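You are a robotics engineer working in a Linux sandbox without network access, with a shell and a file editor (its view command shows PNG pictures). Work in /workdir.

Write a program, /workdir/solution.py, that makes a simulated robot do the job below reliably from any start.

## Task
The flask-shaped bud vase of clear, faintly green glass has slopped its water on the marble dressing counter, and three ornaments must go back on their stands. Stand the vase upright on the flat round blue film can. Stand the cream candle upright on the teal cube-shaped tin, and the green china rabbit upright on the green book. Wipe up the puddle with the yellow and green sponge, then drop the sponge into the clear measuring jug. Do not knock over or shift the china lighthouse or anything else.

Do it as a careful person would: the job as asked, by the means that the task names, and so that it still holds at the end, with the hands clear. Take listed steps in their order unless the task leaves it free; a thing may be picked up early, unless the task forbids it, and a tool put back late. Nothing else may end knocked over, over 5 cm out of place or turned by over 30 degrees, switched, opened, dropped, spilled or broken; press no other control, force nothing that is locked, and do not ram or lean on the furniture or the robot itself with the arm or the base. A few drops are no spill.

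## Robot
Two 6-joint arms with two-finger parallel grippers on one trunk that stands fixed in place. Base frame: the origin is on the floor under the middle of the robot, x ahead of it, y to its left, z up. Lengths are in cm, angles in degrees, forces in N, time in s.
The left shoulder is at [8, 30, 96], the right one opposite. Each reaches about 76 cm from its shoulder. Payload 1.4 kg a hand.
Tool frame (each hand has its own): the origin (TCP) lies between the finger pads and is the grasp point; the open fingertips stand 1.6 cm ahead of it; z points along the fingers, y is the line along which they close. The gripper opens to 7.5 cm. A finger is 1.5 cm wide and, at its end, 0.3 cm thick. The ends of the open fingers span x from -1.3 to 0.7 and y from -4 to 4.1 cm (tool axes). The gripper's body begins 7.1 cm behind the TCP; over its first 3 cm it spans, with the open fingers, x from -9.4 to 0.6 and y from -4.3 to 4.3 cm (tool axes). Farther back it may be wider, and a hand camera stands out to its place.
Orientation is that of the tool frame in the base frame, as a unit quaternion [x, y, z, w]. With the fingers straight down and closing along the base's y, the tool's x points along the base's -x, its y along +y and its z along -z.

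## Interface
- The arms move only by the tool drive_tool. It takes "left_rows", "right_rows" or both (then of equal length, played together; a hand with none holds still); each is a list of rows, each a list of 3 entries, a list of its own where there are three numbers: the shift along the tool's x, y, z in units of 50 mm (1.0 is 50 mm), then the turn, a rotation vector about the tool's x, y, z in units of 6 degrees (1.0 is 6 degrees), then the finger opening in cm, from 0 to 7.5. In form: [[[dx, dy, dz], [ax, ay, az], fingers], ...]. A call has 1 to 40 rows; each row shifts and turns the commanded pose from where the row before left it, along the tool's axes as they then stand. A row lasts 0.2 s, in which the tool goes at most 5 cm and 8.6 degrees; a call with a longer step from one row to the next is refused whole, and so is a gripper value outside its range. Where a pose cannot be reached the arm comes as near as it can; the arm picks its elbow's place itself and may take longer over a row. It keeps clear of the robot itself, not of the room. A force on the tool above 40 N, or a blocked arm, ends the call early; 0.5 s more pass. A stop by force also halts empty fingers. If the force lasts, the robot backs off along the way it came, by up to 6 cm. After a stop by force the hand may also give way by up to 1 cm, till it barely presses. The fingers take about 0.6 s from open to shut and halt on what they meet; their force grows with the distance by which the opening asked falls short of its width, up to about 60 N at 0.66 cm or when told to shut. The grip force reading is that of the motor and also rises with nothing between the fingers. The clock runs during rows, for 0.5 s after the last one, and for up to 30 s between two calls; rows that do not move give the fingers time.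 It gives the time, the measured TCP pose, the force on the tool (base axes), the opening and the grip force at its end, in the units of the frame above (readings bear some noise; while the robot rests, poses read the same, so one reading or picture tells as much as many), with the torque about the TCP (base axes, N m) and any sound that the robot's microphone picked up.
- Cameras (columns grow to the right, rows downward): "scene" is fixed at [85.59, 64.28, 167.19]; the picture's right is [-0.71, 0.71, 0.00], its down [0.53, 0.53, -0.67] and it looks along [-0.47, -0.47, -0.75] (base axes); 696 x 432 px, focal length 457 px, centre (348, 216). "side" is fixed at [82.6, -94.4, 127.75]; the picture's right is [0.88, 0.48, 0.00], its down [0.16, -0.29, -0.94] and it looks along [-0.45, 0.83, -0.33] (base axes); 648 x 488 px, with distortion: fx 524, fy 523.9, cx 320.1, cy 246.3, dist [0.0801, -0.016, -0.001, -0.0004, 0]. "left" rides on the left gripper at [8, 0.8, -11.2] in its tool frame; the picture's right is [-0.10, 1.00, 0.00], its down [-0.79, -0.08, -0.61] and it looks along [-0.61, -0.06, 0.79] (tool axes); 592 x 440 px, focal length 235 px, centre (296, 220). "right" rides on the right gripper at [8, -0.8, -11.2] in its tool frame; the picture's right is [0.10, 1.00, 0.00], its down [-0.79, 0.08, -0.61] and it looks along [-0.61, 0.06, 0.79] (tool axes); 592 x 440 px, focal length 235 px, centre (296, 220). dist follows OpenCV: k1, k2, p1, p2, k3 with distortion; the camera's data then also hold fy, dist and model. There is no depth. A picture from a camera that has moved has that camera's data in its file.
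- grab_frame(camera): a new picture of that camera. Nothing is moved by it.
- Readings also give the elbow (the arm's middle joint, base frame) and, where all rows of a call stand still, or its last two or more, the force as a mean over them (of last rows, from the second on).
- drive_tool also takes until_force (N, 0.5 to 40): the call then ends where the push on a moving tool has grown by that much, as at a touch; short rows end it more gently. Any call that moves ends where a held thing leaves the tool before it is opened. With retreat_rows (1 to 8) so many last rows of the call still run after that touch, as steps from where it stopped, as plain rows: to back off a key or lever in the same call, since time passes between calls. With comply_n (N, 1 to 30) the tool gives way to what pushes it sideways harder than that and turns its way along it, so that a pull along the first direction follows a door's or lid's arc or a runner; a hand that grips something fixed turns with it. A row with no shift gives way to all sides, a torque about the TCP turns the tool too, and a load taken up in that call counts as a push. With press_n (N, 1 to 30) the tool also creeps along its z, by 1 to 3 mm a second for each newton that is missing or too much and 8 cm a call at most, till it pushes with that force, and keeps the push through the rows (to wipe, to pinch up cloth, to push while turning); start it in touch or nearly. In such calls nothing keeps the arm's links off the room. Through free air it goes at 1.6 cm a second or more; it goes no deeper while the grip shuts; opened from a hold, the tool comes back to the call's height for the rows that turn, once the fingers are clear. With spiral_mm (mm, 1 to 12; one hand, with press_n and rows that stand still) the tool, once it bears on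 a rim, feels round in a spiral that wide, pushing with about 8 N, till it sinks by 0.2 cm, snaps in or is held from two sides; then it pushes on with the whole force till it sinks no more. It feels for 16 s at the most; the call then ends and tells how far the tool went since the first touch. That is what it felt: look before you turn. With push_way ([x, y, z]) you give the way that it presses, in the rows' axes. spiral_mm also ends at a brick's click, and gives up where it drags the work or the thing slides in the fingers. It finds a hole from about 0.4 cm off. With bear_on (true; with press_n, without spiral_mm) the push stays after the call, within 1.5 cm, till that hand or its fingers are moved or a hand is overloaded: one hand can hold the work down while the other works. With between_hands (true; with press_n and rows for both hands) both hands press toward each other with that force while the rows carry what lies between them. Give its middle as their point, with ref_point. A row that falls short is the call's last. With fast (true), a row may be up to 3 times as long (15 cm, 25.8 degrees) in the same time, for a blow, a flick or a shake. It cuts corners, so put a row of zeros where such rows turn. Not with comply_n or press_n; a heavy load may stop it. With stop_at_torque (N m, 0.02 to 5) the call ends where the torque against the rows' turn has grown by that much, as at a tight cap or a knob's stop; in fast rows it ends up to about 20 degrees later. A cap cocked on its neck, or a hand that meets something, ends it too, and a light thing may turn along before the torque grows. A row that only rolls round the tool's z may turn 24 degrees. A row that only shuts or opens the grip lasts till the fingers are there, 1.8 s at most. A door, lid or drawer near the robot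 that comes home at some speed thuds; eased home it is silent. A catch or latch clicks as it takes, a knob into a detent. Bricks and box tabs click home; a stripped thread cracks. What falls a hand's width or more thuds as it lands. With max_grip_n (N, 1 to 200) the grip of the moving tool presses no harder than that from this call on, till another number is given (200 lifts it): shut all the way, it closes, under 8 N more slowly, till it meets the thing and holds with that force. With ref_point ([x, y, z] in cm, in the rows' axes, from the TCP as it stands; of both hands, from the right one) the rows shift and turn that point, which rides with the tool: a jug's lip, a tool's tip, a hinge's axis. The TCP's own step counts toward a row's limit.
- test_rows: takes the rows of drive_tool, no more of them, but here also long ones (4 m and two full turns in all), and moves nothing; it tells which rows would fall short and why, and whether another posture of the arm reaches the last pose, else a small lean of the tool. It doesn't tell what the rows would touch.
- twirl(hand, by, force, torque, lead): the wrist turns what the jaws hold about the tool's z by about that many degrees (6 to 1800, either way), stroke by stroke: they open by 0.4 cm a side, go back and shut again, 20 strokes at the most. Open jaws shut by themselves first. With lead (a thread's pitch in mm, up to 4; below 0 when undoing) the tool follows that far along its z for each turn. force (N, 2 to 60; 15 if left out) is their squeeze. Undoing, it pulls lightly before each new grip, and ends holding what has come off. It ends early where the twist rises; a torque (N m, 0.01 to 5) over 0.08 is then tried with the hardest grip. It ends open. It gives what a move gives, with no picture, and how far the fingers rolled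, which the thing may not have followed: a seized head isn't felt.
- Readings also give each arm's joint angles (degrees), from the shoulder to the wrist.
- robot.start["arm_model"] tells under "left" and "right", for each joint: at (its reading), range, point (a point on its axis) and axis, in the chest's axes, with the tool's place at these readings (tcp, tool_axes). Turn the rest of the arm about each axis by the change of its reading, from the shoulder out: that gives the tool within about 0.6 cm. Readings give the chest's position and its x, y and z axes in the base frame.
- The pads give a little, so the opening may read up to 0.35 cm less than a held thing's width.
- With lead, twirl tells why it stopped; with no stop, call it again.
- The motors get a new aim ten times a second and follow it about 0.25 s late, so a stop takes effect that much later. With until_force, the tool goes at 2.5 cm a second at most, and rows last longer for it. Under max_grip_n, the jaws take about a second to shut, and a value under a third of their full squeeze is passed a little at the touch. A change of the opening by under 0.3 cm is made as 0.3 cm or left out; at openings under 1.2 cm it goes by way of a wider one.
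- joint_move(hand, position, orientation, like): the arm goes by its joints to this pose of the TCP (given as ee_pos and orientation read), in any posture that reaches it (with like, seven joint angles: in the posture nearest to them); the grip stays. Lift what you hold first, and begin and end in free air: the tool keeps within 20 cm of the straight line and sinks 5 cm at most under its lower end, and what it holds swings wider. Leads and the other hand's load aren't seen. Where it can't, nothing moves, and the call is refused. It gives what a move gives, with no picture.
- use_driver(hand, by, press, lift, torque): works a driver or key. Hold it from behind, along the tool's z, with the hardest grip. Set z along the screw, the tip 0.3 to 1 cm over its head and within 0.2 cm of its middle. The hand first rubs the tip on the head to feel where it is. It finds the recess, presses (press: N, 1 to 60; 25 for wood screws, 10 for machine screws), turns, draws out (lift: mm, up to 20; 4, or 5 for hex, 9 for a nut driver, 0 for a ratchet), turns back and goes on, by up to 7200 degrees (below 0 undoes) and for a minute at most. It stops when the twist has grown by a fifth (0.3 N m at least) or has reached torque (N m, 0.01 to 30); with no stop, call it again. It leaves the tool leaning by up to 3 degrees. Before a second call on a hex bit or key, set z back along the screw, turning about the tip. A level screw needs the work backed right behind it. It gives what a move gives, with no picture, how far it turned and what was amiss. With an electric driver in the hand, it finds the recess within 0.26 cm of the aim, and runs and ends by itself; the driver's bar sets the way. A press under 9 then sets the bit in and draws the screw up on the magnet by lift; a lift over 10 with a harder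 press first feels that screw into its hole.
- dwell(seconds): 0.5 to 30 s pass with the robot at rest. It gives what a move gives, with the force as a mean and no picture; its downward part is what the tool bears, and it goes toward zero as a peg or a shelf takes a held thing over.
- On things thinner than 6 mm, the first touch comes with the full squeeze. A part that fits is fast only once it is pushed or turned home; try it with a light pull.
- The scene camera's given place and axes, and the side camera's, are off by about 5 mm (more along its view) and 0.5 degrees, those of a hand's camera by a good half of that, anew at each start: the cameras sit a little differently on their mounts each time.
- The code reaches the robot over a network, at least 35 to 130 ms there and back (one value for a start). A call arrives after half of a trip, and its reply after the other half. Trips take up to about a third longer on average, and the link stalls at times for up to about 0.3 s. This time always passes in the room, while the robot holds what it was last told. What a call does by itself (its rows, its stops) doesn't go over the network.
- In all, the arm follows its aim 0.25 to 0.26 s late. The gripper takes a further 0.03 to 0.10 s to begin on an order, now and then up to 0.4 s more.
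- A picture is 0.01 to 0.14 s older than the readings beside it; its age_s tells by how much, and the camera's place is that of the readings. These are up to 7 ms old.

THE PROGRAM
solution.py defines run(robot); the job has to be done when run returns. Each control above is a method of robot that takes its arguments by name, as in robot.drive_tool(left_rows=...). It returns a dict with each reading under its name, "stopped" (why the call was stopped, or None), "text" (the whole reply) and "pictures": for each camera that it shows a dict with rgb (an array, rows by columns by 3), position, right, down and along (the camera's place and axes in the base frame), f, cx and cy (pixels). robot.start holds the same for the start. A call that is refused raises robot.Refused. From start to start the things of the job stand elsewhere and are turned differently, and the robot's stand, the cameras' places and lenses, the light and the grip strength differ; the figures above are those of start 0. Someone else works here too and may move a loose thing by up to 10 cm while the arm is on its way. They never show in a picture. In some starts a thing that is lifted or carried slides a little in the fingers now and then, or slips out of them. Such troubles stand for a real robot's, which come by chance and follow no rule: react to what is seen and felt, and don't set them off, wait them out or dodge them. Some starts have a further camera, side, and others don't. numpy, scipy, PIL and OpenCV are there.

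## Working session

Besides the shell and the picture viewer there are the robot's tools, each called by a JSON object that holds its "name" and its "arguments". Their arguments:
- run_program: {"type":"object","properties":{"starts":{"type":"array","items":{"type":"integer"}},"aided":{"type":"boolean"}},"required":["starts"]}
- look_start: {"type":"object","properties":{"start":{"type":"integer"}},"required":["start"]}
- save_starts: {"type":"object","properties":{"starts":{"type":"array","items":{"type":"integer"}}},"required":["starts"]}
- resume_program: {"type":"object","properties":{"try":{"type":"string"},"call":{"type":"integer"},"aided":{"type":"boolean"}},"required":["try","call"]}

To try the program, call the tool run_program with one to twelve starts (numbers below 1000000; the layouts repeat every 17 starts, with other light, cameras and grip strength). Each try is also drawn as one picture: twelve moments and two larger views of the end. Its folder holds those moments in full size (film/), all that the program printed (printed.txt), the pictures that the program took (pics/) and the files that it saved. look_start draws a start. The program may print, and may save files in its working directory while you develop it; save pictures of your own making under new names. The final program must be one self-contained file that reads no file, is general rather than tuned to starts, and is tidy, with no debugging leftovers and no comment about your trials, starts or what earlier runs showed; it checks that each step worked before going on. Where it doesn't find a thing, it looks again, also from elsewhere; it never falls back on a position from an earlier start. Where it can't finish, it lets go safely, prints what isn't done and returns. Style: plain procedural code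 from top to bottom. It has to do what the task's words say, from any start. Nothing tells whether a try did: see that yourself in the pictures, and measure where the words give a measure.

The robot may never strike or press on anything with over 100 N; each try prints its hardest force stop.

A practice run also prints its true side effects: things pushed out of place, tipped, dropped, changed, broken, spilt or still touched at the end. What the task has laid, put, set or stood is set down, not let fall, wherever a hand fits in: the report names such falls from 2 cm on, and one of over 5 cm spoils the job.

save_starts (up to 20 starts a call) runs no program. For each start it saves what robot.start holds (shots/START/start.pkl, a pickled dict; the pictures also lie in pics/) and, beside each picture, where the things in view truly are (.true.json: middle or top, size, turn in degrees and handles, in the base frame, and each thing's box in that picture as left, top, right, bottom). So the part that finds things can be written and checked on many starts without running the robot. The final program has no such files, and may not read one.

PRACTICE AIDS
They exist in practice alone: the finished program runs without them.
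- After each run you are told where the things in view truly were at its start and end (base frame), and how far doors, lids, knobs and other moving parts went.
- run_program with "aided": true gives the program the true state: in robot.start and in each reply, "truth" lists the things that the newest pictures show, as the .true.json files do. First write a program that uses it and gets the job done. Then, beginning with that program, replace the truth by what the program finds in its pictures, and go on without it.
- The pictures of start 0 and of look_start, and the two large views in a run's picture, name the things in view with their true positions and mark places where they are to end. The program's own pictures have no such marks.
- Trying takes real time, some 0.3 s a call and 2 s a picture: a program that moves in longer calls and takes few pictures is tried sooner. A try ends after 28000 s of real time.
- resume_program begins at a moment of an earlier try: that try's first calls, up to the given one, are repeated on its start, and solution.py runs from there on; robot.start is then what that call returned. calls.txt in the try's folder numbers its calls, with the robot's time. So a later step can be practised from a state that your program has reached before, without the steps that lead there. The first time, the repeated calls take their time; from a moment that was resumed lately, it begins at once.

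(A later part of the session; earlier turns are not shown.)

{"name": "run_program", "arguments": {"starts": [100005,200017,300022,400001,500011,600020,700003,800009,900024,123456,654321,987654], "aided": true}}

```text
start 100005: the program ran to its end; ended at 424 s after 242 calls; force stops 0; side effects: none; picture: runs/013_start100005/film.png
truly, at the start (base frame, cm): green glass bud vase middle [62.0, 5.4, 87.5], turned 93.0 degrees; film can middle [65.0, 17.0, 82.0], turned 0.0 degrees; pillar candle middle [54.6, -2.9, 86.0], turned 168.0 degrees; tea tin middle [63.0, -23.3, 85.0], turned 158.0 degrees; china rabbit middle [48.7, -21.5, 86.0], turned 84.0 degrees; book middle [57.8, -50.1, 82.3], turned -24.0 degrees; sponge middle [50.4, 25.2, 82.7]; measuring jug middle [54.5, 50.9, 88.3], turned 90.0 degrees; china lighthouse middle [63.4, -10.6, 87.3], turned 81.0 degrees; photo scanner scan key middle [75.0, -21.0, 86.4], slid to -0.0 (shut 0.0, open 0.4); mounted photo middle [75.5, -36.0, 81.1], turned -93.0 degrees; penlight battery middle [77.0, 29.8, 82.1], turned 0.0 degrees; penlight battery middle [77.0, 33.8, 82.1], turned 0.0 degrees; battery tray middle [77.0, 36.0, 81.6], turned -90.0 degrees; penlight battery middle [77.0, 37.8, 82.1], turned 0.0 degrees; penny coin middle [58.0, 64.0, 81.5], turned -78.0 degrees
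truly, at the end (base frame, cm): green glass bud vase middle [65.7, 16.8, 89.4], turned 93.0 degrees; film can middle [65.0, 17.0, 82.0], turned 0.0 degrees; pillar candle middle [64.0, -22.8, 94.0], turned 167.0 degrees; tea tin middle [63.0, -23.3, 85.0], turned 157.0 degrees; china rabbit middle [48.7, -21.5, 86.0], turned 84.0 degrees; book middle [57.8, -50.1, 82.3], turned -24.0 degrees; sponge middle [54.7, 49.5, 85.9]; measuring jug middle [54.5, 50.9, 88.3], turned 90.0 degrees; china lighthouse middle [63.4, -10.6, 87.3], turned 81.0 degrees
truly, parts that move: photo scanner scan key slides from 0 (shut) to 4 (open) mm: -0 at the start, -0 to -0 on the way, -0 at the end; moisture meter power key slides from 0 (shut) to 4 (open) mm: -0 at the start, -0 to -0 on the way, -0 at the end; keepsakes top drawer slides from 0 (shut) to 360 (open) mm: 0 at the start, 0 to 0 on the way, 0 at the end; photo scanner lamp carriage slides from 0 (shut) to 230 (open) mm: 0 at the start, 0 to 0 on the way, 0 at the end; photo scanner lid turns from 0 (shut) to 100 (open) degrees: -0 at the start, -0 to -0 on the way, -0 at the end
[71]    FAIL close_in candle
Not done: the rabbit is not seen on the book
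calls 243 cpu 101 sim 422.4

start 200017: the program ran to its end; ended at 260 s after 183 calls; force stops 0; side effects: none; picture: runs/013_start200017/film.png
truly, at the start (base frame, cm): green glass bud vase middle [47.2, 3.1, 87.5], turned -52.0 degrees; film can middle [60.0, 22.0, 82.0], turned 0.0 degrees; pillar candle middle [42.1, -11.9, 86.0], turned 178.0 degrees; tea tin middle [59.6, -15.7, 85.0], turned -76.0 degrees; china rabbit middle [46.2, -19.1, 86.0], turned 88.0 degrees; book middle [52.2, -42.1, 82.3], turned -88.0 degrees; sponge middle [48.2, 28.7, 82.7]; measuring jug middle [48.3, 56.1, 88.3], turned 169.0 degrees; china lighthouse middle [61.3, 1.3, 87.3], turned -165.0 degrees; mounted photo middle [70.5, -31.0, 81.1], turned -93.0 degrees; photo scanner scan key middle [70.0, -16.0, 86.4], slid to -0.0 (shut 0.0, open 0.4); penlight battery middle [72.0, 34.8, 82.1], turned 0.0 degrees; certificate card middle [71.0, 20.0, 81.2], turned -86.0 degrees; certificate card middle [71.0, 20.0, 81.1], turned -90.0 degrees; penlight battery middle [72.0, 38.8, 82.1], turned 0.0 degrees; mounted photo middle [70.0, -47.0, 81.1], turned -87.0 degrees
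truly, at the end (base frame, cm): green glass bud vase middle [60.0, 21.7, 89.4], turned -52.0 degrees; film can middle [60.0, 22.0, 82.0], turned 0.0 degrees; pillar candle middle [59.9, -15.7, 94.0], turned -142.0 degrees; tea tin middle [59.6, -15.7, 85.0], turned -76.0 degrees; china rabbit middle [51.5, -42.8, 88.5], turned 88.0 degrees; book middle [52.2, -42.1, 82.3], turned -88.0 degrees; sponge middle [48.9, 56.8, 86.2]; measuring jug middle [48.3, 56.1, 88.3], turned 169.0 degrees; china lighthouse middle [61.3, 1.3, 87.3], turned -165.0 degrees
truly, parts that move: photo scanner scan key slides from 0 (shut) to 4 (open) mm: -0 at the start, -0 to -0 on the way, -0 at the end; keepsakes top drawer slides from 0 (shut) to 360 (open) mm: 0 at the start, 0 to 0 on the way, 0 at the end; photo scanner lamp carriage slides from 0 (shut) to 230 (open) mm: 0 at the start, 0 to 0 on the way, 0 at the end; photo scanner lid turns from 0 (shut) to 100 (open) degrees: -0 at the start, -0 to -0 on the way, -0 at the end; packing top drawer slides from 0 (shut) to 360 (open) mm: 0 at the start, 0 to 0 on the way, 0 at the end
All done.
calls 184 cpu 59 sim 258.3

start 300022: the program ran to its end; ended at 244 s after 167 calls; force stops 0; side effects: none; picture: runs/013_start300022/film.png
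truly, at the start (base frame, cm): green glass bud vase middle [46.8, -3.2, 87.5], turned 150.0 degrees; film can middle [60.0, 17.0, 82.0], turned 0.0 degrees; pillar candle middle [41.6, -14.2, 86.0], turned 8.0 degrees; tea tin middle [60.8, -20.3, 85.0], turned 82.0 degrees; china rabbit middle [49.9, -21.6, 86.0], turned -101.0 degrees; book middle [51.0, -50.7, 82.3], turned -73.0 degrees; sponge middle [46.2, 31.1, 82.7]; measuring jug middle [48.4, 48.5, 88.3], turned 75.0 degrees; china lighthouse middle [57.7, -7.2, 87.3], turned -90.0 degrees; photo scanner scan key middle [70.0, -21.0, 86.4], slid to -0.0 (shut 0.0, open 0.4); mounted photo middle [70.5, -36.0, 81.1], turned -93.0 degrees; penlight battery middle [72.0, 29.8, 82.1], turned 0.0 degrees; penlight battery middle [72.0, 33.8, 82.1], turned 0.0 degrees; battery tray middle [72.0, 36.0, 81.6], turned -90.0 degrees; penlight battery middle [72.0, 37.8, 82.1], turned 0.0 degrees; penlight battery middle [72.0, 41.8, 82.1], turned 0.0 degrees
truly, at the end (base frame, cm): green glass bud vase middle [60.7, 17.0, 89.4], turned 149.0 degrees; film can middle [60.0, 17.0, 82.0], turned 0.0 degrees; pillar candle middle [61.2, -20.1, 94.0], turned 8.0 degrees; tea tin middle [60.8, -20.3, 85.0], turned 83.0 degrees; china rabbit middle [50.0, -51.1, 88.5], turned -102.0 degrees; book middle [51.0, -50.7, 82.3], turned -73.0 degrees; sponge middle [48.0, 46.8, 86.2]; measuring jug middle [48.4, 48.5, 88.3], turned 75.0 degrees; china lighthouse middle [57.7, -7.2, 87.3], turned -90.0 degrees
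truly, parts that move: photo scanner scan key slides from 0 (shut) to 4 (open) mm: -0 at the start, -0 to -0 on the way, -0 at the end; keepsakes top drawer slides from 0 (shut) to 360 (open) mm: 0 at the start, 0 to 0 on the way, 0 at the end; photo scanner lamp carriage slides from 0 (shut) to 230 (open) mm: 0 at the start, 0 to 0 on the way, 0 at the end; photo scanner lid turns from 0 (shut) to 100 (open) degrees: -0 at the start, -0 to -0 on the way, -0 at the end; hair dryer switch turns from 0 (shut) to 100 (open) degrees: 0 at the start, 0 to 0 on the way, 0 at the end; moisture meter power key slides from 0 (shut) to 4 (open) mm: -0 at the start, -0 to -0 on the way, -0 at the end; packing top drawer slides from 0 (shut) to 360 (open) mm: 0 at the start, 0 to 0 on the way, 0 at the end
All done.
calls 168 cpu 59 sim 242.5

start 400001: the program ran to its end; ended at 226 s after 169 calls; force stops 0; side effects: none; picture: runs/013_start400001/film.png
truly, at the start (base frame, cm): green glass bud vase middle [59.9, 0.8, 87.5], turned -5.0 degrees; film can middle [59.1, 15.4, 82.0], turned 86.0 degrees; pillar candle middle [44.1, -5.6, 86.0], turned 166.0 degrees; tea tin middle [59.1, -20.5, 85.0], turned -2.0 degrees; china rabbit middle [47.4, -22.4, 86.0], turned -25.0 degrees; book middle [46.7, -50.8, 82.3], turned -52.0 degrees; sponge middle [45.1, 31.9, 82.7]; measuring jug middle [52.1, 46.5, 88.3], turned 174.0 degrees; china lighthouse middle [53.4, -11.3, 87.3], turned 87.0 degrees; photo scanner scan key middle [70.0, -21.0, 86.4], slid to -0.0 (shut 0.0, open 0.4); mounted photo middle [70.5, -36.0, 81.1], turned -93.0 degrees; penlight battery middle [72.0, 29.8, 82.1], turned 0.0 degrees; penlight battery middle [72.0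, 33.8, 82.1], turned 0.0 degrees; battery tray middle [72.0, 36.0, 81.6], turned -90.0 degrees; penlight battery middle [72.0, 37.8, 82.1], turned 0.0 degrees; penlight battery middle [72.0, 41.8, 82.1], turned 0.0 degrees
truly, at the end (base frame, cm): green glass bud vase middle [59.6, 15.4, 89.4], turned -5.0 degrees; film can middle [59.1, 15.4, 82.0], turned 86.0 degrees; pillar candle middle [59.6, -20.5, 94.0], turned 166.0 degrees; tea tin middle [59.1, -20.5, 85.0], turned -2.0 degrees; china rabbit middle [46.3, -50.2, 88.5], turned -26.0 degrees; book middle [46.7, -50.8, 82.3], turned -52.0 degrees; sponge middle [53.1, 46.2, 86.2]; measuring jug middle [52.1, 46.5, 88.3], turned 174.0 degrees; china lighthouse middle [53.4, -11.3, 87.3], turned 87.0 degrees
truly, parts that move: photo scanner scan key slides from 0 (shut) to 4 (open) mm: -0 at the start, -0 to -0 on the way, -0 at the end; photo scanner lamp carriage slides from 0 (shut) to 230 (open) mm: 0 at the start, 0 to 0 on the way, 0 at the end; keepsakes top drawer slides from 0 (shut) to 360 (open) mm: 0 at the start, 0 to 0 on the way, 0 at the end; photo scanner lid turns from 0 (shut) to 100 (open) degrees: -0 at the start, -0 to -0 on the way, -0 at the end; hair dryer switch turns from 0 (shut) to 100 (open) degrees: 0 at the start, 0 to 0 on the way, 0 at the end; moisture meter power key slides from 0 (shut) to 4 (open) mm: -0 at the start, -0 to -0 on the way, -0 at the end; packing top drawer slides from 0 (shut) to 360 (open) mm: 0 at the start, 0 to 0 on the way, 0 at the end
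All done.
calls 170 cpu 54 sim 225.1

start 500011: the program ran to its end; ended at 253 s after 187 calls; force stops 0; side effects: none; picture: runs/013_start500011/film.png
truly, at the start (base frame, cm): green glass bud vase middle [54.4, -12.8, 87.5], turned 109.0 degrees; film can middle [53.9, 9.9, 82.0], turned 178.0 degrees; pillar candle middle [40.9, -9.8, 86.0], turned -97.0 degrees; tea tin middle [52.9, -30.4, 85.0], turned 170.0 degrees; china rabbit middle [40.2, -26.8, 86.0], turned -159.0 degrees; book middle [48.4, -49.6, 82.3], turned 48.0 degrees; sponge middle [41.6, 24.3, 82.7]; measuring jug middle [42.2, 48.4, 88.3], turned 144.0 degrees; china lighthouse middle [56.2, -3.2, 87.3], turned 168.0 degrees; penlight battery middle [67.0, 29.8, 82.1], turned 0.0 degrees; penlight battery middle [67.0, 33.8, 82.1], turned 0.0 degrees; battery tray middle [67.0, 36.0, 81.6], turned -90.0 degrees; penlight battery middle [67.0, 37.8, 82.1], turned 0.0 degrees; penlight battery middle [67.0, 41.8, 82.1], turned 0.0 degrees; certificate card middle [66.0, 15.0, 81.2], turned -86.0 degrees; photo scanner scan key middle [65.0, -21.0, 86.4], slid to -0.0 (shut 0.0, open 0.4)
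truly, at the end (base frame, cm): green glass bud vase middle [54.5, 10.8, 89.4], turned 117.0 degrees; film can middle [53.9, 9.9, 82.0], turned 177.0 degrees; pillar candle middle [53.2, -30.3, 94.0], turned -110.0 degrees; tea tin middle [52.9, -30.4, 85.0], turned 170.0 degrees; china rabbit middle [48.8, -49.7, 88.5], turned -159.0 degrees; book middle [48.4, -49.6, 82.3], turned 48.0 degrees; sponge middle [43.5, 46.7, 86.2]; measuring jug middle [42.2, 48.4, 88.3], turned 144.0 degrees; china lighthouse middle [56.2, -3.2, 87.3], turned 168.0 degrees
truly, parts that move: photo scanner scan key slides from 0 (shut) to 4 (open) mm: -0 at the start, -0 to -0 on the way, -0 at the end; photo scanner lamp carriage slides from 0 (shut) to 230 (open) mm: 0 at the start, 0 to 0 on the way, 0 at the end; keepsakes top drawer slides from 0 (shut) to 360 (open) mm: 0 at the start, 0 to 0 on the way, 0 at the end; photo scanner lid turns from 0 (shut) to 100 (open) degrees: -0 at the start, -0 to -0 on the way, -0 at the end; hair dryer switch turns from 0 (shut) to 100 (open) degrees: 0 at the start, 0 to 0 on the way, 0 at the end; packing top drawer slides from 0 (shut) to 360 (open) mm: 0 at the start, 0 to 0 on the way, 0 at the end; moisture meter power key slides from 0 (shut) to 4 (open) mm: -0 at the start, -0 to -0 on the way, -0 at the end; keepsakes second drawer slides from 0 (shut) to 360 (open) mm: 0 at the start, 0 to 0 on the way, 0 at the end
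[57]    FAIL close_in candle
All done.
calls 188 cpu 62 sim 251.8

start 600020: the program ran to its end; ended at 230 s after 169 calls; force stops 0; side effects: none; picture: runs/013_start600020/film.png
truly, at the start (base frame, cm): green glass bud vase middle [54.3, -1.0, 87.5], turned 16.0 degrees; film can middle [59.3, 19.7, 82.0], turned 95.0 degrees; pillar candle middle [43.6, -2.5, 86.0], turned 167.0 degrees; tea tin middle [59.5, -23.2, 85.0], turned 95.0 degrees; china rabbit middle [43.7, -16.6, 86.0], turned 126.0 degrees; book middle [52.7, -40.0, 82.3], turned -51.0 degrees; sponge middle [42.6, 21.3, 82.7]; measuring jug middle [57.2, 50.2, 88.3], turned 3.0 degrees; china lighthouse middle [57.7, -11.3, 87.3], turned -173.0 degrees; photo scanner scan key middle [70.0, -21.0, 86.4], slid to -0.0 (shut 0.0, open 0.4); mounted photo middle [70.5, -36.0, 81.1], turned -93.0 degrees; penlight battery middle [72.0, 29.8, 82.1], turned 0.0 degrees; penlight battery middle [72.0, 33.8, 82.1], turned 0.0 degrees; battery tray middle [72.0, 36.0, 81.6], turned -90.0 degrees; penlight battery middle [72.0, 37.8, 82.1], turned 0.0 degrees; penlight battery middle [72.0, 41.8, 82.1], turned 0.0 degrees
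truly, at the end (base frame, cm): green glass bud vase middle [59.9, 19.7, 89.4], turned 15.0 degrees; film can middle [59.3, 19.7, 82.0], turned 95.0 degrees; pillar candle middle [60.7, -23.7, 94.0], turned 166.0 degrees; tea tin middle [59.5, -23.2, 85.0], turned 95.0 degrees; china rabbit middle [53.4, -40.0, 88.5], turned 116.0 degrees; book middle [52.7, -40.0, 82.3], turned -51.0 degrees; sponge middle [56.1, 49.7, 86.2]; measuring jug middle [57.2, 50.2, 88.3], turned 3.0 degrees; china lighthouse middle [57.7, -11.3, 87.3], turned -173.0 degrees
truly, parts that move: photo scanner scan key slides from 0 (shut) to 4 (open) mm: -0 at the start, -0 to -0 on the way, -0 at the end; photo scanner lamp carriage slides from 0 (shut) to 230 (open) mm: 0 at the start, 0 to 0 on the way, 0 at the end; keepsakes top drawer slides from 0 (shut) to 360 (open) mm: 0 at the start, 0 to 0 on the way, 0 at the end; photo scanner lid turns from 0 (shut) to 100 (open) degrees: -0 at the start, -0 to -0 on the way, -0 at the end; hair dryer switch turns from 0 (shut) to 100 (open) degrees: 0 at the start, 0 to 0 on the way, 0 at the end; keepsakes second drawer slides from 0 (shut) to 360 (open) mm: 0 at the start, 0 to 0 on the way, 0 at the end; moisture meter power key slides from 0 (shut) to 4 (open) mm: -0 at the start, -0 to -0 on the way, -0 at the end; packing top drawer slides from 0 (shut) to 360 (open) mm: 0 at the start, 0 to 0 on the way, 0 at the end
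All done.
calls 170 cpu 57 sim 227.6

start 700003: the program ran to its end; ended at 247 s after 176 calls; force stops 0; side effects: none; picture: runs/013_start700003/film.png
truly, at the start (base frame, cm): green glass bud vase middle [62.0, 5.4, 87.5], turned 93.0 degrees; film can middle [65.0, 17.0, 82.0], turned 0.0 degrees; pillar candle middle [54.6, -2.9, 86.0], turned 168.0 degrees; tea tin middle [63.0, -23.3, 85.0], turned 158.0 degrees; china rabbit middle [48.7, -21.5, 86.0], turned 84.0 degrees; book middle [57.8, -50.1, 82.3], turned -24.0 degrees; sponge middle [50.4, 25.2, 82.7]; measuring jug middle [54.5, 50.9, 88.3], turned 90.0 degrees; china lighthouse middle [63.4, -10.6, 87.3], turned 81.0 degrees; photo scanner scan key middle [75.0, -21.0, 86.4], slid to -0.0 (shut 0.0, open 0.4); mounted photo middle [75.5, -36.0, 81.1], turned -93.0 degrees; penlight battery middle [77.0, 29.8, 82.1], turned 0.0 degrees; penlight battery middle [77.0, 33.8, 82.1], turned 0.0 degrees; battery tray middle [77.0, 36.0, 81.6], turned -90.0 degrees; penlight battery middle [77.0, 37.8, 82.1], turned 0.0 degrees; penny coin middle [58.0, 64.0, 81.5], turned -78.0 degrees
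truly, at the end (base frame, cm): green glass bud vase middle [65.5, 17.0, 89.4], turned 103.0 degrees; film can middle [65.0, 17.0, 82.0], turned 0.0 degrees; pillar candle middle [63.7, -23.5, 94.0], turned 169.0 degrees; tea tin middle [63.0, -23.3, 85.0], turned 157.0 degrees; china rabbit middle [57.2, -50.9, 88.5], turned 76.0 degrees; book middle [57.8, -50.1, 82.3], turned -24.0 degrees; sponge middle [54.7, 49.6, 85.9]; measuring jug middle [54.5, 50.9, 88.3], turned 90.0 degrees; china lighthouse middle [63.4, -10.6, 87.3], turned 81.0 degrees
truly, parts that move: photo scanner scan key slides from 0 (shut) to 4 (open) mm: -0 at the start, -0 to -0 on the way, -0 at the end; keepsakes top drawer slides from 0 (shut) to 360 (open) mm: 0 at the start, 0 to 0 on the way, 0 at the end; photo scanner lamp carriage slides from 0 (shut) to 230 (open) mm: 0 at the start, 0 to 0 on the way, 0 at the end; photo scanner lid turns from 0 (shut) to 100 (open) degrees: -0 at the start, -0 to -0 on the way, -0 at the end; hair dryer switch turns from 0 (shut) to 100 (open) degrees: 0 at the start, 0 to 0 on the way, 0 at the end; packing top drawer slides from 0 (shut) to 360 (open) mm: 0 at the start, 0 to 0 on the way, 0 at the end; moisture meter power key slides from 0 (shut) to 4 (open) mm: -0 at the start, -0 to -0 on the way, -0 at the end
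All done.
calls 177 cpu 59 sim 244.8

start 800009: the program ran to its end; ended at 260 s after 186 calls; force stops 0; side effects: none; picture: runs/013_start800009/film.png
truly, at the start (base frame, cm): green glass bud vase middle [46.8, -3.2, 87.5], turned 150.0 degrees; film can middle [60.0, 17.0, 82.0], turned 0.0 degrees; pillar candle middle [41.6, -14.2, 86.0], turned 8.0 degrees; tea tin middle [60.8, -20.3, 85.0], turned 82.0 degrees; china rabbit middle [49.9, -21.6, 86.0], turned -101.0 degrees; book middle [51.0, -50.7, 82.3], turned -73.0 degrees; sponge middle [46.2, 31.1, 82.7]; measuring jug middle [48.4, 48.5, 88.3], turned 75.0 degrees; china lighthouse middle [57.7, -7.2, 87.3], turned -90.0 degrees; photo scanner scan key middle [70.0, -21.0, 86.4], slid to -0.0 (shut 0.0, open 0.4); mounted photo middle [70.5, -36.0, 81.1], turned -93.0 degrees; penlight battery middle [72.0, 29.8, 82.1], turned 0.0 degrees; penlight battery middle [72.0, 33.8, 82.1], turned 0.0 degrees; battery tray middle [72.0, 36.0, 81.6], turned -90.0 degrees; penlight battery middle [72.0, 37.8, 82.1], turned 0.0 degrees; penlight battery middle [72.0, 41.8, 82.1], turned 0.0 degrees
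truly, at the end (base frame, cm): green glass bud vase middle [59.9, 17.6, 89.4], turned 151.0 degrees; film can middle [60.0, 17.0, 82.0], turned 0.0 degrees; pillar candle middle [61.4, -20.3, 94.0], turned 3.0 degrees; tea tin middle [60.8, -20.3, 85.0], turned 83.0 degrees; china rabbit middle [50.5, -50.9, 88.5], turned -100.0 degrees; book middle [51.0, -50.7, 82.3], turned -73.0 degrees; sponge middle [49.3, 47.3, 86.3]; measuring jug middle [48.4, 48.5, 88.3], turned 75.0 degrees; china lighthouse middle [57.7, -7.2, 87.3], turned -90.0 degrees
truly, parts that move: photo scanner scan key slides from 0 (shut) to 4 (open) mm: -0 at the start, -0 to -0 on the way, -0 at the end; keepsakes top drawer slides from 0 (shut) to 360 (open) mm: 0 at the start, 0 to 0 on the way, 0 at the end; photo scanner lamp carriage slides from 0 (shut) to 230 (open) mm: 0 at the start, 0 to 0 on the way, 0 at the end; photo scanner lid turns from 0 (shut) to 100 (open) degrees: -0 at the start, -0 to -0 on the way, -0 at the end; hair dryer switch turns from 0 (shut) to 100 (open) degrees: 0 at the start, 0 to 0 on the way, 0 at the end; moisture meter power key slides from 0 (shut) to 4 (open) mm: -0 at the start, -0 to -0 on the way, -0 at the end; packing top drawer slides from 0 (shut) to 360 (open) mm: 0 at the start, 0 to 0 on the way, 0 at the end; toiletries top drawer slides from 0 (shut) to 360 (open) mm: 0 at the start, 0 to 0 on the way, 0 at the end
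[90]    DROPPED rabbit [ 49.6 -21.7  83.6]
All done.
calls 187 cpu 62 sim 258.0

start 900024: the program ran to its end; ended at 280 s after 205 calls; force stops 0; side effects: none; picture: runs/013_start900024/film.png
truly, at the start (base frame, cm): green glass bud vase middle [65.2, -11.5, 87.5], turned 173.0 degrees; film can middle [65.0, 17.0, 82.0], turned 0.0 degrees; pillar candle middle [52.5, -4.1, 86.0], turned -54.0 degrees; tea tin middle [66.0, -23.0, 85.0], turned 0.0 degrees; china rabbit middle [56.0, -19.9, 86.0], turned 175.0 degrees; book middle [57.6, -42.4, 82.3], turned 23.0 degrees; sponge middle [50.0, 21.0, 82.7]; measuring jug middle [53.3, 38.5, 88.3], turned -110.0 degrees; china lighthouse middle [67.5, -0.2, 87.3], turned 92.0 degrees; photo scanner scan key middle [75.0, -21.0, 86.4], slid to -0.0 (shut 0.0, open 0.4); mounted photo middle [75.5, -36.0, 81.1], turned -93.0 degrees; mounted photo middle [75.0, -52.0, 81.1], turned -87.0 degrees; keepsakes top drawer middle [64.8, -2.5, 66.6], slid to 0.0 (shut 0.0, open 36.0); moisture meter middle [58.0, -70.0, 82.4], turned -82.0 degrees; penny coin middle [58.0, 64.0, 81.5], turned -78.0 degrees
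truly, at the end (base frame, cm): green glass bud vase middle [65.6, 16.9, 89.4], turned -134.0 degrees; film can middle [65.0, 17.0, 82.0], turned 0.0 degrees; pillar candle middle [66.7, -23.1, 94.0], turned -54.0 degrees; tea tin middle [66.0, -23.0, 85.0], turned 0.0 degrees; china rabbit middle [56.5, -41.6, 88.5], turned 173.0 degrees; book middle [57.6, -42.4, 82.3], turned 23.0 degrees; sponge middle [54.2, 40.4, 86.1]; measuring jug middle [53.3, 38.5, 88.3], turned -110.0 degrees; china lighthouse middle [67.5, -0.2, 87.3], turned 92.0 degrees
truly, parts that move: photo scanner scan key slides from 0 (shut) to 4 (open) mm: -0 at the start, -0 to -0 on the way, -0 at the end; keepsakes top drawer slides from 0 (shut) to 360 (open) mm: 0 at the start, 0 to 0 on the way, 0 at the end; photo scanner lamp carriage slides from 0 (shut) to 230 (open) mm: 0 at the start, 0 to 0 on the way, 0 at the end; photo scanner lid turns from 0 (shut) to 100 (open) degrees: -0 at the start, -0 to -0 on the way, -0 at the end; hair dryer switch turns from 0 (shut) to 100 (open) degrees: 0 at the start, 0 to 0 on the way, 0 at the end; moisture meter power key slides from 0 (shut) to 4 (open) mm: -0 at the start, -0 to -0 on the way, -0 at the end; packing top drawer slides from 0 (shut) to 360 (open) mm: 0 at the start, 0 to 0 on the way, 0 at the end
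All done.
calls 206 cpu 68 sim 278.6

start 123456: the program ran to its end; ended at 228 s after 170 calls; force stops 0; side effects: none; picture: runs/013_start123456/film.png
truly, at the start (base frame, cm): green glass bud vase middle [50.5, -9.3, 87.5], turned 105.0 degrees; film can middle [65.0, 12.0, 82.0], turned 0.0 degrees; pillar candle middle [48.7, -21.7, 86.0], turned -167.0 degrees; tea tin middle [60.6, -28.0, 85.0], turned 149.0 degrees; china rabbit middle [46.6, -30.7, 86.0], turned -160.0 degrees; book middle [52.6, -55.3, 82.3], turned 151.0 degrees; sponge middle [53.3, 25.1, 82.7]; measuring jug middle [55.3, 44.1, 88.3], turned -9.0 degrees; china lighthouse middle [60.5, -6.2, 87.3], turned -174.0 degrees; penny coin middle [58.0, 59.0, 81.5], turned -78.0 degrees; photo scanner scan key middle [75.0, -26.0, 86.4], slid to -0.0 (shut 0.0, open 0.4); nickel coin middle [62.6, 59.2, 81.5], turned 8.0 degrees; penlight battery middle [77.0, 28.8, 82.1], turned 0.0 degrees; penlight battery middle [77.0, 32.8, 82.1], turned 0.0 degrees; battery tray middle [77.0, 31.0, 81.6], turned -90.0 degrees; penlight battery middle [77.0, 24.8, 82.1], turned 0.0 degrees
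truly, at the end (base frame, cm): green glass bud vase middle [64.5, 12.3, 89.4], turned 103.0 degrees; film can middle [65.0, 12.0, 82.0], turned 0.0 degrees; pillar candle middle [61.1, -28.1, 94.0], turned -116.0 degrees; tea tin middle [60.6, -28.0, 85.0], turned 149.0 degrees; china rabbit middle [52.4, -54.7, 88.5], turned -160.0 degrees; book middle [52.6, -55.3, 82.3], turned 151.0 degrees; sponge middle [54.2, 44.2, 86.0]; measuring jug middle [55.3, 44.1, 88.3], turned -9.0 degrees; china lighthouse middle [60.5, -6.2, 87.3], turned -174.0 degrees
truly, parts that move: photo scanner scan key slides from 0 (shut) to 4 (open) mm: -0 at the start, -0 to -0 on the way, -0 at the end; keepsakes top drawer slides from 0 (shut) to 360 (open) mm: 0 at the start, 0 to 0 on the way, 0 at the end; photo scanner lamp carriage slides from 0 (shut) to 230 (open) mm: 0 at the start, 0 to 0 on the way, 0 at the end; photo scanner lid turns from 0 (shut) to 100 (open) degrees: -0 at the start, -0 to -0 on the way, -0 at the end; packing top drawer slides from 0 (shut) to 360 (open) mm: 0 at the start, 0 to 0 on the way, 0 at the end; moisture meter power key slides from 0 (shut) to 4 (open) mm: -0 at the start, -0 to -0 on the way, -0 at the end
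All done.
calls 171 cpu 57 sim 226.6

start 654321: the program ran to its end; ended at 251 s after 183 calls; force stops 0; side effects: none; picture: runs/013_start654321/film.png
truly, at the start (base frame, cm): green glass bud vase middle [59.9, 0.8, 87.5], turned -5.0 degrees; film can middle [59.1, 15.4, 82.0], turned 86.0 degrees; pillar candle middle [44.1, -5.6, 86.0], turned 166.0 degrees; tea tin middle [59.1, -20.5, 85.0], turned -2.0 degrees; china rabbit middle [47.4, -22.4, 86.0], turned -25.0 degrees; book middle [46.7, -50.8, 82.3], turned -52.0 degrees; sponge middle [45.1, 31.9, 82.7]; measuring jug middle [52.1, 46.5, 88.3], turned 174.0 degrees; china lighthouse middle [53.4, -11.3, 87.3], turned 87.0 degrees; photo scanner scan key middle [70.0, -21.0, 86.4], slid to -0.0 (shut 0.0, open 0.4); mounted photo middle [70.5, -36.0, 81.1], turned -93.0 degrees; penlight battery middle [72.0, 29.8, 82.1], turned 0.0 degrees; penlight battery middle [72.0, 33.8, 82.1], turned 0.0 degrees; battery tray middle [72.0, 36.0, 81.6], turned -90.0 degrees; penlight battery middle [72.0, 37.8, 82.1], turned 0.0 degrees; penlight battery middle [72.0, 41.8, 82.1], turned 0.0 degrees
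truly, at the end (base frame, cm): green glass bud vase middle [60.2, 15.2, 89.4], turned 15.0 degrees; film can middle [59.1, 15.4, 82.0], turned 86.0 degrees; pillar candle middle [59.6, -20.7, 94.0], turned 170.0 degrees; tea tin middle [59.1, -20.5, 85.0], turned -2.0 degrees; china rabbit middle [46.6, -50.4, 88.5], turned -25.0 degrees; book middle [46.7, -50.8, 82.3], turned -52.0 degrees; sponge middle [54.1, 46.2, 86.0]; measuring jug middle [52.2, 46.6, 88.3], turned 174.0 degrees; china lighthouse middle [53.4, -11.3, 87.3], turned 87.0 degrees
truly, parts that move: photo scanner scan key slides from 0 (shut) to 4 (open) mm: -0 at the start, -0 to -0 on the way, -0 at the end; photo scanner lamp carriage slides from 0 (shut) to 230 (open) mm: 0 at the start, 0 to 0 on the way, 0 at the end; keepsakes top drawer slides from 0 (shut) to 360 (open) mm: 0 at the start, 0 to 0 on the way, 0 at the end; photo scanner lid turns from 0 (shut) to 100 (open) degrees: -0 at the start, -0 to -0 on the way, -0 at the end; moisture meter power key slides from 0 (shut) to 4 (open) mm: -0 at the start, -0 to -0 on the way, -0 at the end; packing top drawer slides from 0 (shut) to 360 (open) mm: 0 at the start, 0 to 0 on the way, 0 at the end
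[10]    FAIL close_in vase
All done.
calls 184 cpu 56 sim 249.9

start 987654: the program ran to its end; ended at 245 s after 177 calls; force stops 0; side effects: none; picture: runs/013_start987654/film.png
truly, at the start (base frame, cm): green glass bud vase middle [54.3, -1.0, 87.5], turned 16.0 degrees; film can middle [59.3, 19.7, 82.0], turned 95.0 degrees; pillar candle middle [43.6, -2.5, 86.0], turned 167.0 degrees; tea tin middle [59.5, -23.2, 85.0], turned 95.0 degrees; china rabbit middle [43.7, -16.6, 86.0], turned 126.0 degrees; book middle [52.7, -40.0, 82.3], turned -51.0 degrees; sponge middle [42.6, 21.3, 82.7]; measuring jug middle [57.2, 50.2, 88.3], turned 3.0 degrees; china lighthouse middle [57.7, -11.3, 87.3], turned -173.0 degrees; photo scanner scan key middle [70.0, -21.0, 86.4], slid to -0.0 (shut 0.0, open 0.4); mounted photo middle [70.5, -36.0, 81.1], turned -93.0 degrees; penlight battery middle [72.0, 29.8, 82.1], turned 0.0 degrees; penlight battery middle [72.0, 33.8, 82.1], turned 0.0 degrees; battery tray middle [72.0, 36.0, 81.6], turned -90.0 degrees; penlight battery middle [72.0, 37.8, 82.1], turned 0.0 degrees; penlight battery middle [72.0, 41.8, 82.1], turned 0.0 degrees
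truly, at the end (base frame, cm): green glass bud vase middle [60.2, 19.8, 89.4], turned 15.0 degrees; film can middle [59.3, 19.7, 82.0], turned 95.0 degrees; pillar candle middle [60.3, -23.5, 94.0], turned 167.0 degrees; tea tin middle [59.5, -23.2, 85.0], turned 95.0 degrees; china rabbit middle [53.2, -40.7, 88.5], turned 122.0 degrees; book middle [52.7, -40.0, 82.3], turned -51.0 degrees; sponge middle [55.0, 50.8, 86.2]; measuring jug middle [57.2, 50.2, 88.3], turned 3.0 degrees; china lighthouse middle [57.7, -11.3, 87.3], turned -173.0 degrees
truly, parts that move: photo scanner scan key slides from 0 (shut) to 4 (open) mm: -0 at the start, -0 to -0 on the way, -0 at the end; keepsakes top drawer slides from 0 (shut) to 360 (open) mm: 0 at the start, 0 to 0 on the way, 0 at the end; photo scanner lamp carriage slides from 0 (shut) to 230 (open) mm: 0 at the start, 0 to 0 on the way, 0 at the end; photo scanner lid turns from 0 (shut) to 100 (open) degrees: -0 at the start, -0 to -0 on the way, -0 at the end; hair dryer switch turns from 0 (shut) to 100 (open) degrees: 0 at the start, 0 to 0 on the way, 0 at the end; keepsakes second drawer slides from 0 (shut) to 360 (open) mm: 0 at the start, 0 to 0 on the way, 0 at the end; packing top drawer slides from 0 (shut) to 360 (open) mm: 0 at the start, 0 to 0 on the way, 0 at the end
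All done.
calls 178 cpu 57 sim 243.0
```

```bash
cd /workdir && grep -v "unchanged\| way \|lower\|slid" runs/013_start100005/notes.txt | sed -E 's/\|.*//' | awk -F'[][]' '$2<=135' | grep -v "look ri \|look le \|gripped\|before grip\|eased\| over \|lifted" | cut -c1-175
```

```text
[7]    puddle [50.9  8.3 81. ] core 0.42 area 57.5
[7]   look lerisc  book:0.8[,0.8,-0.9,-0.,] can:0.8[,1.,-0.6,-0.,] tin:0.7[,1.1,-0.8,0.,] spon:1.0 vase:0.7[,0.8,-0.6,-0.,] cand:0.4[,0.9,-0.5,-0.,] ligh:0.4[,1.,-0.7,0.1] jug
[12]   look lerisc  book:0.7[,0.9,-0.9,-0.,] can:0.8[,1.,-0.6,-0.,] tin:0.8[,1.1,-0.7,0.,] spon:1.0 vase:0.7[,0.9,-0.6,-0.,] cand:0.5[,0.9,-0.5,-0.,] ligh:0.4[,1.,-0.7,0.1] ju
[12]    locate rabbit 0.09 [ 49.4 -21.3  81. ]
[19]   look lerisc  book:0.8[,0.9,-1.,-0.,] can:0.8[,0.9,-0.5,-0.,] tin:0.8[,1.,-0.8,0.,] spon:1.0[,0.8,-0.6,-0.1] vase:0.9[,0.8,-0.5,-0.,] cand:0.8[,0.9,-0.6,-0.,] ligh:0.5[,
[19]    locate rabbit 0.14 [ 49.  -22.7  81. ]
[26]   look lerisc  book:1.0[,0.9,-1.,-0.,] can:0.8[,0.9,-0.6,-0.1] tin:0.8[,1.,-0.7,0.,] spon:1.0 vase:0.7[,0.8,-0.5,-0.,] cand:0.3[,0.9,-0.5,-0.,] ligh:0.5[,1.,-0.7,0.1] jug
[26]    locate rabbit 0.15 [ 50.3 -23.   81. ]
[33]   look lerisc  book:0.8[,0.8,-1.,-0.,] can:0.8[,0.9,-0.6,-0.1] tin:0.7[,1.,-0.7,0.,] spon:1.0 vase:0.7[,0.8,-0.5,-0.,] cand:0.4[,0.8,-0.5,-0.,] ligh:0.4[,1.,-0.7,0.1] jug
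[33]    locate rabbit 0.09 [ 48.9 -21.4  81. ]
[35] PLAN vase left cost 1.4 heading -30 tilt 49 
[38]   look lesc  book:1.0[,0.8,-1.,-0.,] can:0.8[,0.8,-0.5,-0.1] tin:0.8[,0.9,-0.7,0.,] spon:1.0 vase:0.8[,0.8,-0.5,-0.,] cand:0.8[,0.8,-0.5,-0.,] ligh:0.6[,1.,-0.7,0.1] jug:
[49]   look lesc  book:0.9[,0.8,-1.,-0.,] can:0.7[,0.8,-0.5,-0.1] tin:1.0[,0.9,-0.7,0.1] spon:1.0 vase:0.6[,0.8,-0.5,-0.,] cand:0.8[,0.8,-0.5,-0.1] ligh:0.8[,1.,-0.7,0.1] jug:
[53]   look lesc  book:1.0[,0.9,-1.1,-0.,] can:0.7[,0.8,-0.5,-0.1] tin:0.9[,0.9,-0.7,0.1] spon:1.0 vase:0.8[,0.8,-0.5,-0.1] ligh:0.7[,1.,-0.7,0.1] jug:1.0[,0.6,-0.7,-0.,] NO-r
[56]   look lesc  book:1.0[,0.9,-1.,-0.,] can:0.7[,0.8,-0.5,-0.1] tin:0.8[,0.9,-0.7,0.1] spon:1.0 vase:0.7[,1.,-0.7,-0.1] ligh:0.8[,1.,-0.7,0.1] jug:0.9[,0.6,-0.7,-0.,] NO-rab
[64]   look lesc  book:1.0[,0.9,-1.1,-0.,] can:0.8[,0.8,-0.6,-0.1] tin:0.8[,0.9,-0.7,0.1] spon:1.0 vase:0.8 cand:0.8[,0.8,-0.4,-0.1] ligh:0.7[,1.,-0.7,0.1] jug:1.0[,0.6,-0.7,-
[68]   look lesc  book:0.9[,0.9,-1.1,-0.,] can:0.8[,0.8,-0.6,-0.1] tin:0.8[,0.9,-0.7,0.,] spon:1.0 vase:0.8 cand:0.8[,0.8,-0.5,-0.1] ligh:0.6[,1.,-0.7,0.1] jug:0.9[,0.6,-0.7,-
[68] PLAN candle right cost 0.7 heading 0 tilt 49 
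[71]    follow candle was -0.45/2.00 new 0.38 [-3.7 -3.8  0.1]
[71]   look risc  book:1.0[,0.9,-1.1,-0.,] can:0.7[,0.9,-0.5,-0.1] tin:0.5[,0.9,-0.7,0.,] spon:0.9 vase:0.4[,0.8,-0.5,-0.1] cand:0.5[,1.5,0.4,-0.1] ligh:0.6[,1.,-0.7,0.1] jug:
[71]    abort: moved [-3.9 -4.4  0.1] swung 0
[71]    FAIL close_in candle
[75]    follow candle was -0.05/1.72 new 0.18 [-1.7 -1.  -0. ]
[75]   look risc  book:0.5[,0.9,-1.1,-0.,] can:0.8[,0.8,-0.5,-0.1] tin:0.7[,0.9,-0.7,0.,] spon:0.8 vase:0.7[,0.8,-0.5,-0.1] cand:-0.1[2.7,1.6,0.,] ligh:0.6[,1.,-0.7,0.1] jug:0
[80]    follow candle was -0.05/3.00 new 0.41 [-2. -2. -0.]
[80]   look lerisc  book:0.7[,0.8,-1.,-0.,] can:0.8[,0.8,-0.5,-0.1] tin:0.8[,0.9,-0.7,0.,] spon:1.0 vase:0.7[,0.8,-0.4,-0.1] cand:0.6 ligh:0.5[,1.,-0.7,0.1] jug:0.8[,0.6,-0.7,
[80]    locate rabbit 0.05 [ 49.2 -21.   81.1]
[82] PLAN candle right cost 0.7 heading -0 tilt 49 
[85]   look risc  book:0.7[,0.8,-1.1,-0.,] can:0.7[,0.8,-0.4,-0.1] tin:0.2[,0.9,-0.7,0.,] spon:0.9 vase:0.6[,0.8,-0.4,-0.1] cand:0.5[,0.7,-0.7,-0.,] ligh:0.6[,1.,-0.7,0.1] jug
[101]    follow candle was 0.25/1.28 new 0.36 [1.3 0.6 0. ]
[101]   look risc  book:0.9[,0.9,-1.1,-0.,] can:0.7[,0.9,-0.6,-0.1] tin:0.7[,1.2,-0.3,0.1] spon:1.0 vase:0.7[,0.9,-0.6,-0.1] cand:0.3[-0.3,-1.7,-0.,] ligh:0.6[,1.,-0.7,0.1] ju
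[106]   look risc  book:0.9[,0.7,-1.1,-0.,] can:0.6[,0.8,-0.7,-0.1] tin:0.5[,1.,-0.4,0.1] spon:1.0 vase:0.7[,0.8,-0.6,-0.1] cand:0.5[,0.7,-1.6,-0.1] ligh:0.6[,1.,-0.7,0.1] jug
[110]   look risc  can:0.7[,0.9,-0.7,-0.1] tin:0.7[,0.9,-0.4,0.1] spon:1.0 vase:0.6[,0.8,-0.5,-0.1] cand:0.4[,0.8,-0.6,0.1] ligh:0.5[,1.,-0.7,0.1] jug:0.9[,0.6,-0.7,-0.,] NO-r
[113]   look risc  can:0.7[,0.9,-0.7,-0.1] tin:0.7[,0.9,-0.5,0.1] spon:1.0 vase:0.6[,0.8,-0.5,-0.1] cand:0.1[,0.8,-0.6,-0.,] ligh:0.5[,1.,-0.7,0.1] jug:1.0[,0.6,-0.7,-0.,] NO-
[122]    follow candle was 0.55/2.00 new 0.52 [0. 0. 0.]
[122]   look risc  book:0.9[,0.9,-1.1,-0.,] can:0.7[,0.9,-0.7,-0.1] tin:0.6[,0.9,-0.6,0.1] spon:1.0 vase:0.6[,0.8,-0.5,-0.1] cand:0.6[,0.8,-0.7,0.1] ligh:0.5[,1.,-0.7,0.1] jug
[126]   look risc  book:0.6[,0.7,-1.2,-0.1] can:0.7[,0.8,-0.6,-0.1] tin:0.7[,0.9,-0.6,0.1] spon:0.9 vase:0.6[,0.8,-0.4,-0.1] cand:0.2[,0.8,-0.7,0.1] ligh:0.6[,1.,-0.7,0.1] jug
[131]   look lerisc  book:0.6[,0.7,-1.1,-0.1] can:0.8[,0.8,-0.5,-0.1] tin:0.8[,0.9,-0.7,0.1] spon:1.0 vase:0.7[,0.8,-0.4,-0.1] cand:0.4[,0.8,-0.8,0.1] ligh:0.5[,1.,-0.7,0.1] j
[131]    locate rabbit 0.07 [ 49.2 -21.4  81.1]
Not done: the rabbit is not seen on the book
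```

```bash
cd /workdir && for d in runs/013*; do grep -m1 " look " $d/notes.txt | sed -E 's/\|.*//' | cut -c12-190; done; grep -h "slid" runs/013*/notes.txt | awk '{print $3}' | sort -n | uniq -c | tr '\n' ' '; python3 dev/events.py $(ls runs | grep ^013) | grep -v "sponge was held" | grep -B1 "^ " | cut -c1-150
```

```text
lerisc  book:0.8[,0.8,-0.9,-0.,] can:0.8[,1.,-0.6,-0.,] tin:0.7[,1.1,-0.8,0.,] spon:1.0 vase:0.7[,0.8,-0.6,-0.,] cand:0.4[,0.9,-0.5,-0.,] ligh:0.4[,1.,-0.7,0.1] jug:0.7[,0.6,-0.7,
lerisc  book:1.0 can:0.8 tin:0.8 spon:1.0 rabb:0.7 vase:1.0 cand:0.8 ligh:0.6 jug:0.7 
lerisc  book:1.0[,0.1,-1.1,-0.1] can:0.8[,0.5,-1.,-0.1] tin:0.9[,0.3,-1.,,0.,] spon:0.9 vase:1.0 cand:0.7 ligh:0.5 jug:0.8[,0.7,-0.8,-0.,] NO-rabbit 
lerisc  book:1.0 can:0.9 tin:0.9 spon:0.9 rabb:0.6 vase:1.0 cand:0.8 ligh:0.5 jug:0.7[,0.7,0.6,-0.,] 
lerisc  book:1.0[,0.1,-0.9,-0.,] can:0.9 tin:0.9 spon:0.9 rabb:0.4 vase:0.9 cand:0.8 ligh:0.5 jug:0.9 
lerisc  book:1.0 can:0.8 tin:0.9 spon:0.9 rabb:0.6 vase:0.8 cand:0.8 jug:0.6 NO-lighthouse 
lerisc  book:1.0[,0.1,-1.6,-0.1] can:0.8[,0.5,-1.3,-0.1] tin:0.9[,0.3,-1.5,0.,] spon:1.0[,0.2,-1.1,-0.1] rabb:0.6[,0.,-1.2,0.,] vase:0.9[,0.4,-1.3,-0.,] cand:0.7[,0.3,-1.2,-0.,] l
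lerisc  book:0.9[,0.5,-1.2,-0.1] can:0.9[,0.5,-0.9,-0.1] tin:0.9[,0.5,-0.9,0.,] spon:0.9[,0.2,-1.1,-0.1] rabb:0.6[,0.5,-0.9,0.,] vase:0.9[,0.4,-0.9,0.,] cand:0.8[,0.4,-0.8,-0.,] l
lerisc  book:1.0 can:0.8 tin:0.9 spon:1.0 rabb:0.5 vase:0.9 cand:0.8 ligh:0.5 jug:0.8 
lerisc  book:1.0 can:0.8 tin:0.8 spon:0.9 rabb:0.6 vase:1.0 cand:0.8 ligh:0.4 jug:0.7 
lerisc  book:1.0[,1.2,-0.3,-0.1] can:0.8[,1.2,0.1,-0.,] tin:0.9[,1.3,-0.1,0.,] spon:1.0[,0.9,0.2,-0.1] rabb:0.6[,1.1,-0.1,0.,] vase:0.8[1.2,0.,0.,] cand:0.8[,1.1,0.1,-0.,] ligh:0.
lerisc  book:1.0 can:0.9 tin:0.7 spon:0.9 rabb:0.6 vase:0.9 cand:0.7 ligh:0.5 jug:0.7 
      1 0.0       9 0.1       8 0.2       5 0.3       2 0.4       2 0.5       1 0.6       1 0.7       3 0.8       6 0.9       5 1.0       3 1.1       1 1.3       1 1.5 013_start100005
   69 candle MOVED [54.6 -2.9 86. ] (call 68) -> [50.8 -7.2 86. ] tilt 0 yaw 168.0 168.0 hand at 9
   71 candle MOVED [50.8 -7.3 86. ] (call 70) -> [50.  -8.2 86.1] tilt 1 yaw 168.0 168.0 hand at 9
   72 candle MOVED [50.  -8.2 86.1] (call 71) -> [48.8 -9.5 86. ] tilt 0 yaw 168.0 168.0 hand at 37
--
013_start500011
   53 candle MOVED [40.9 -9.8 86. ] (call 52) -> [ 49.7 -11.   86. ] tilt 0 yaw -97.0 -109.0 hand at 15
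--
013_start654321
   8 vase MOVED [59.9  0.8 87.5] (call 7) -> [57.8 -4.2 87.5] tilt 0 yaw -5.0 -1.0 hand at 14
--
013_start800009
   90 stopped in row 4 (right hand): the held thing left the tool; the comma
```

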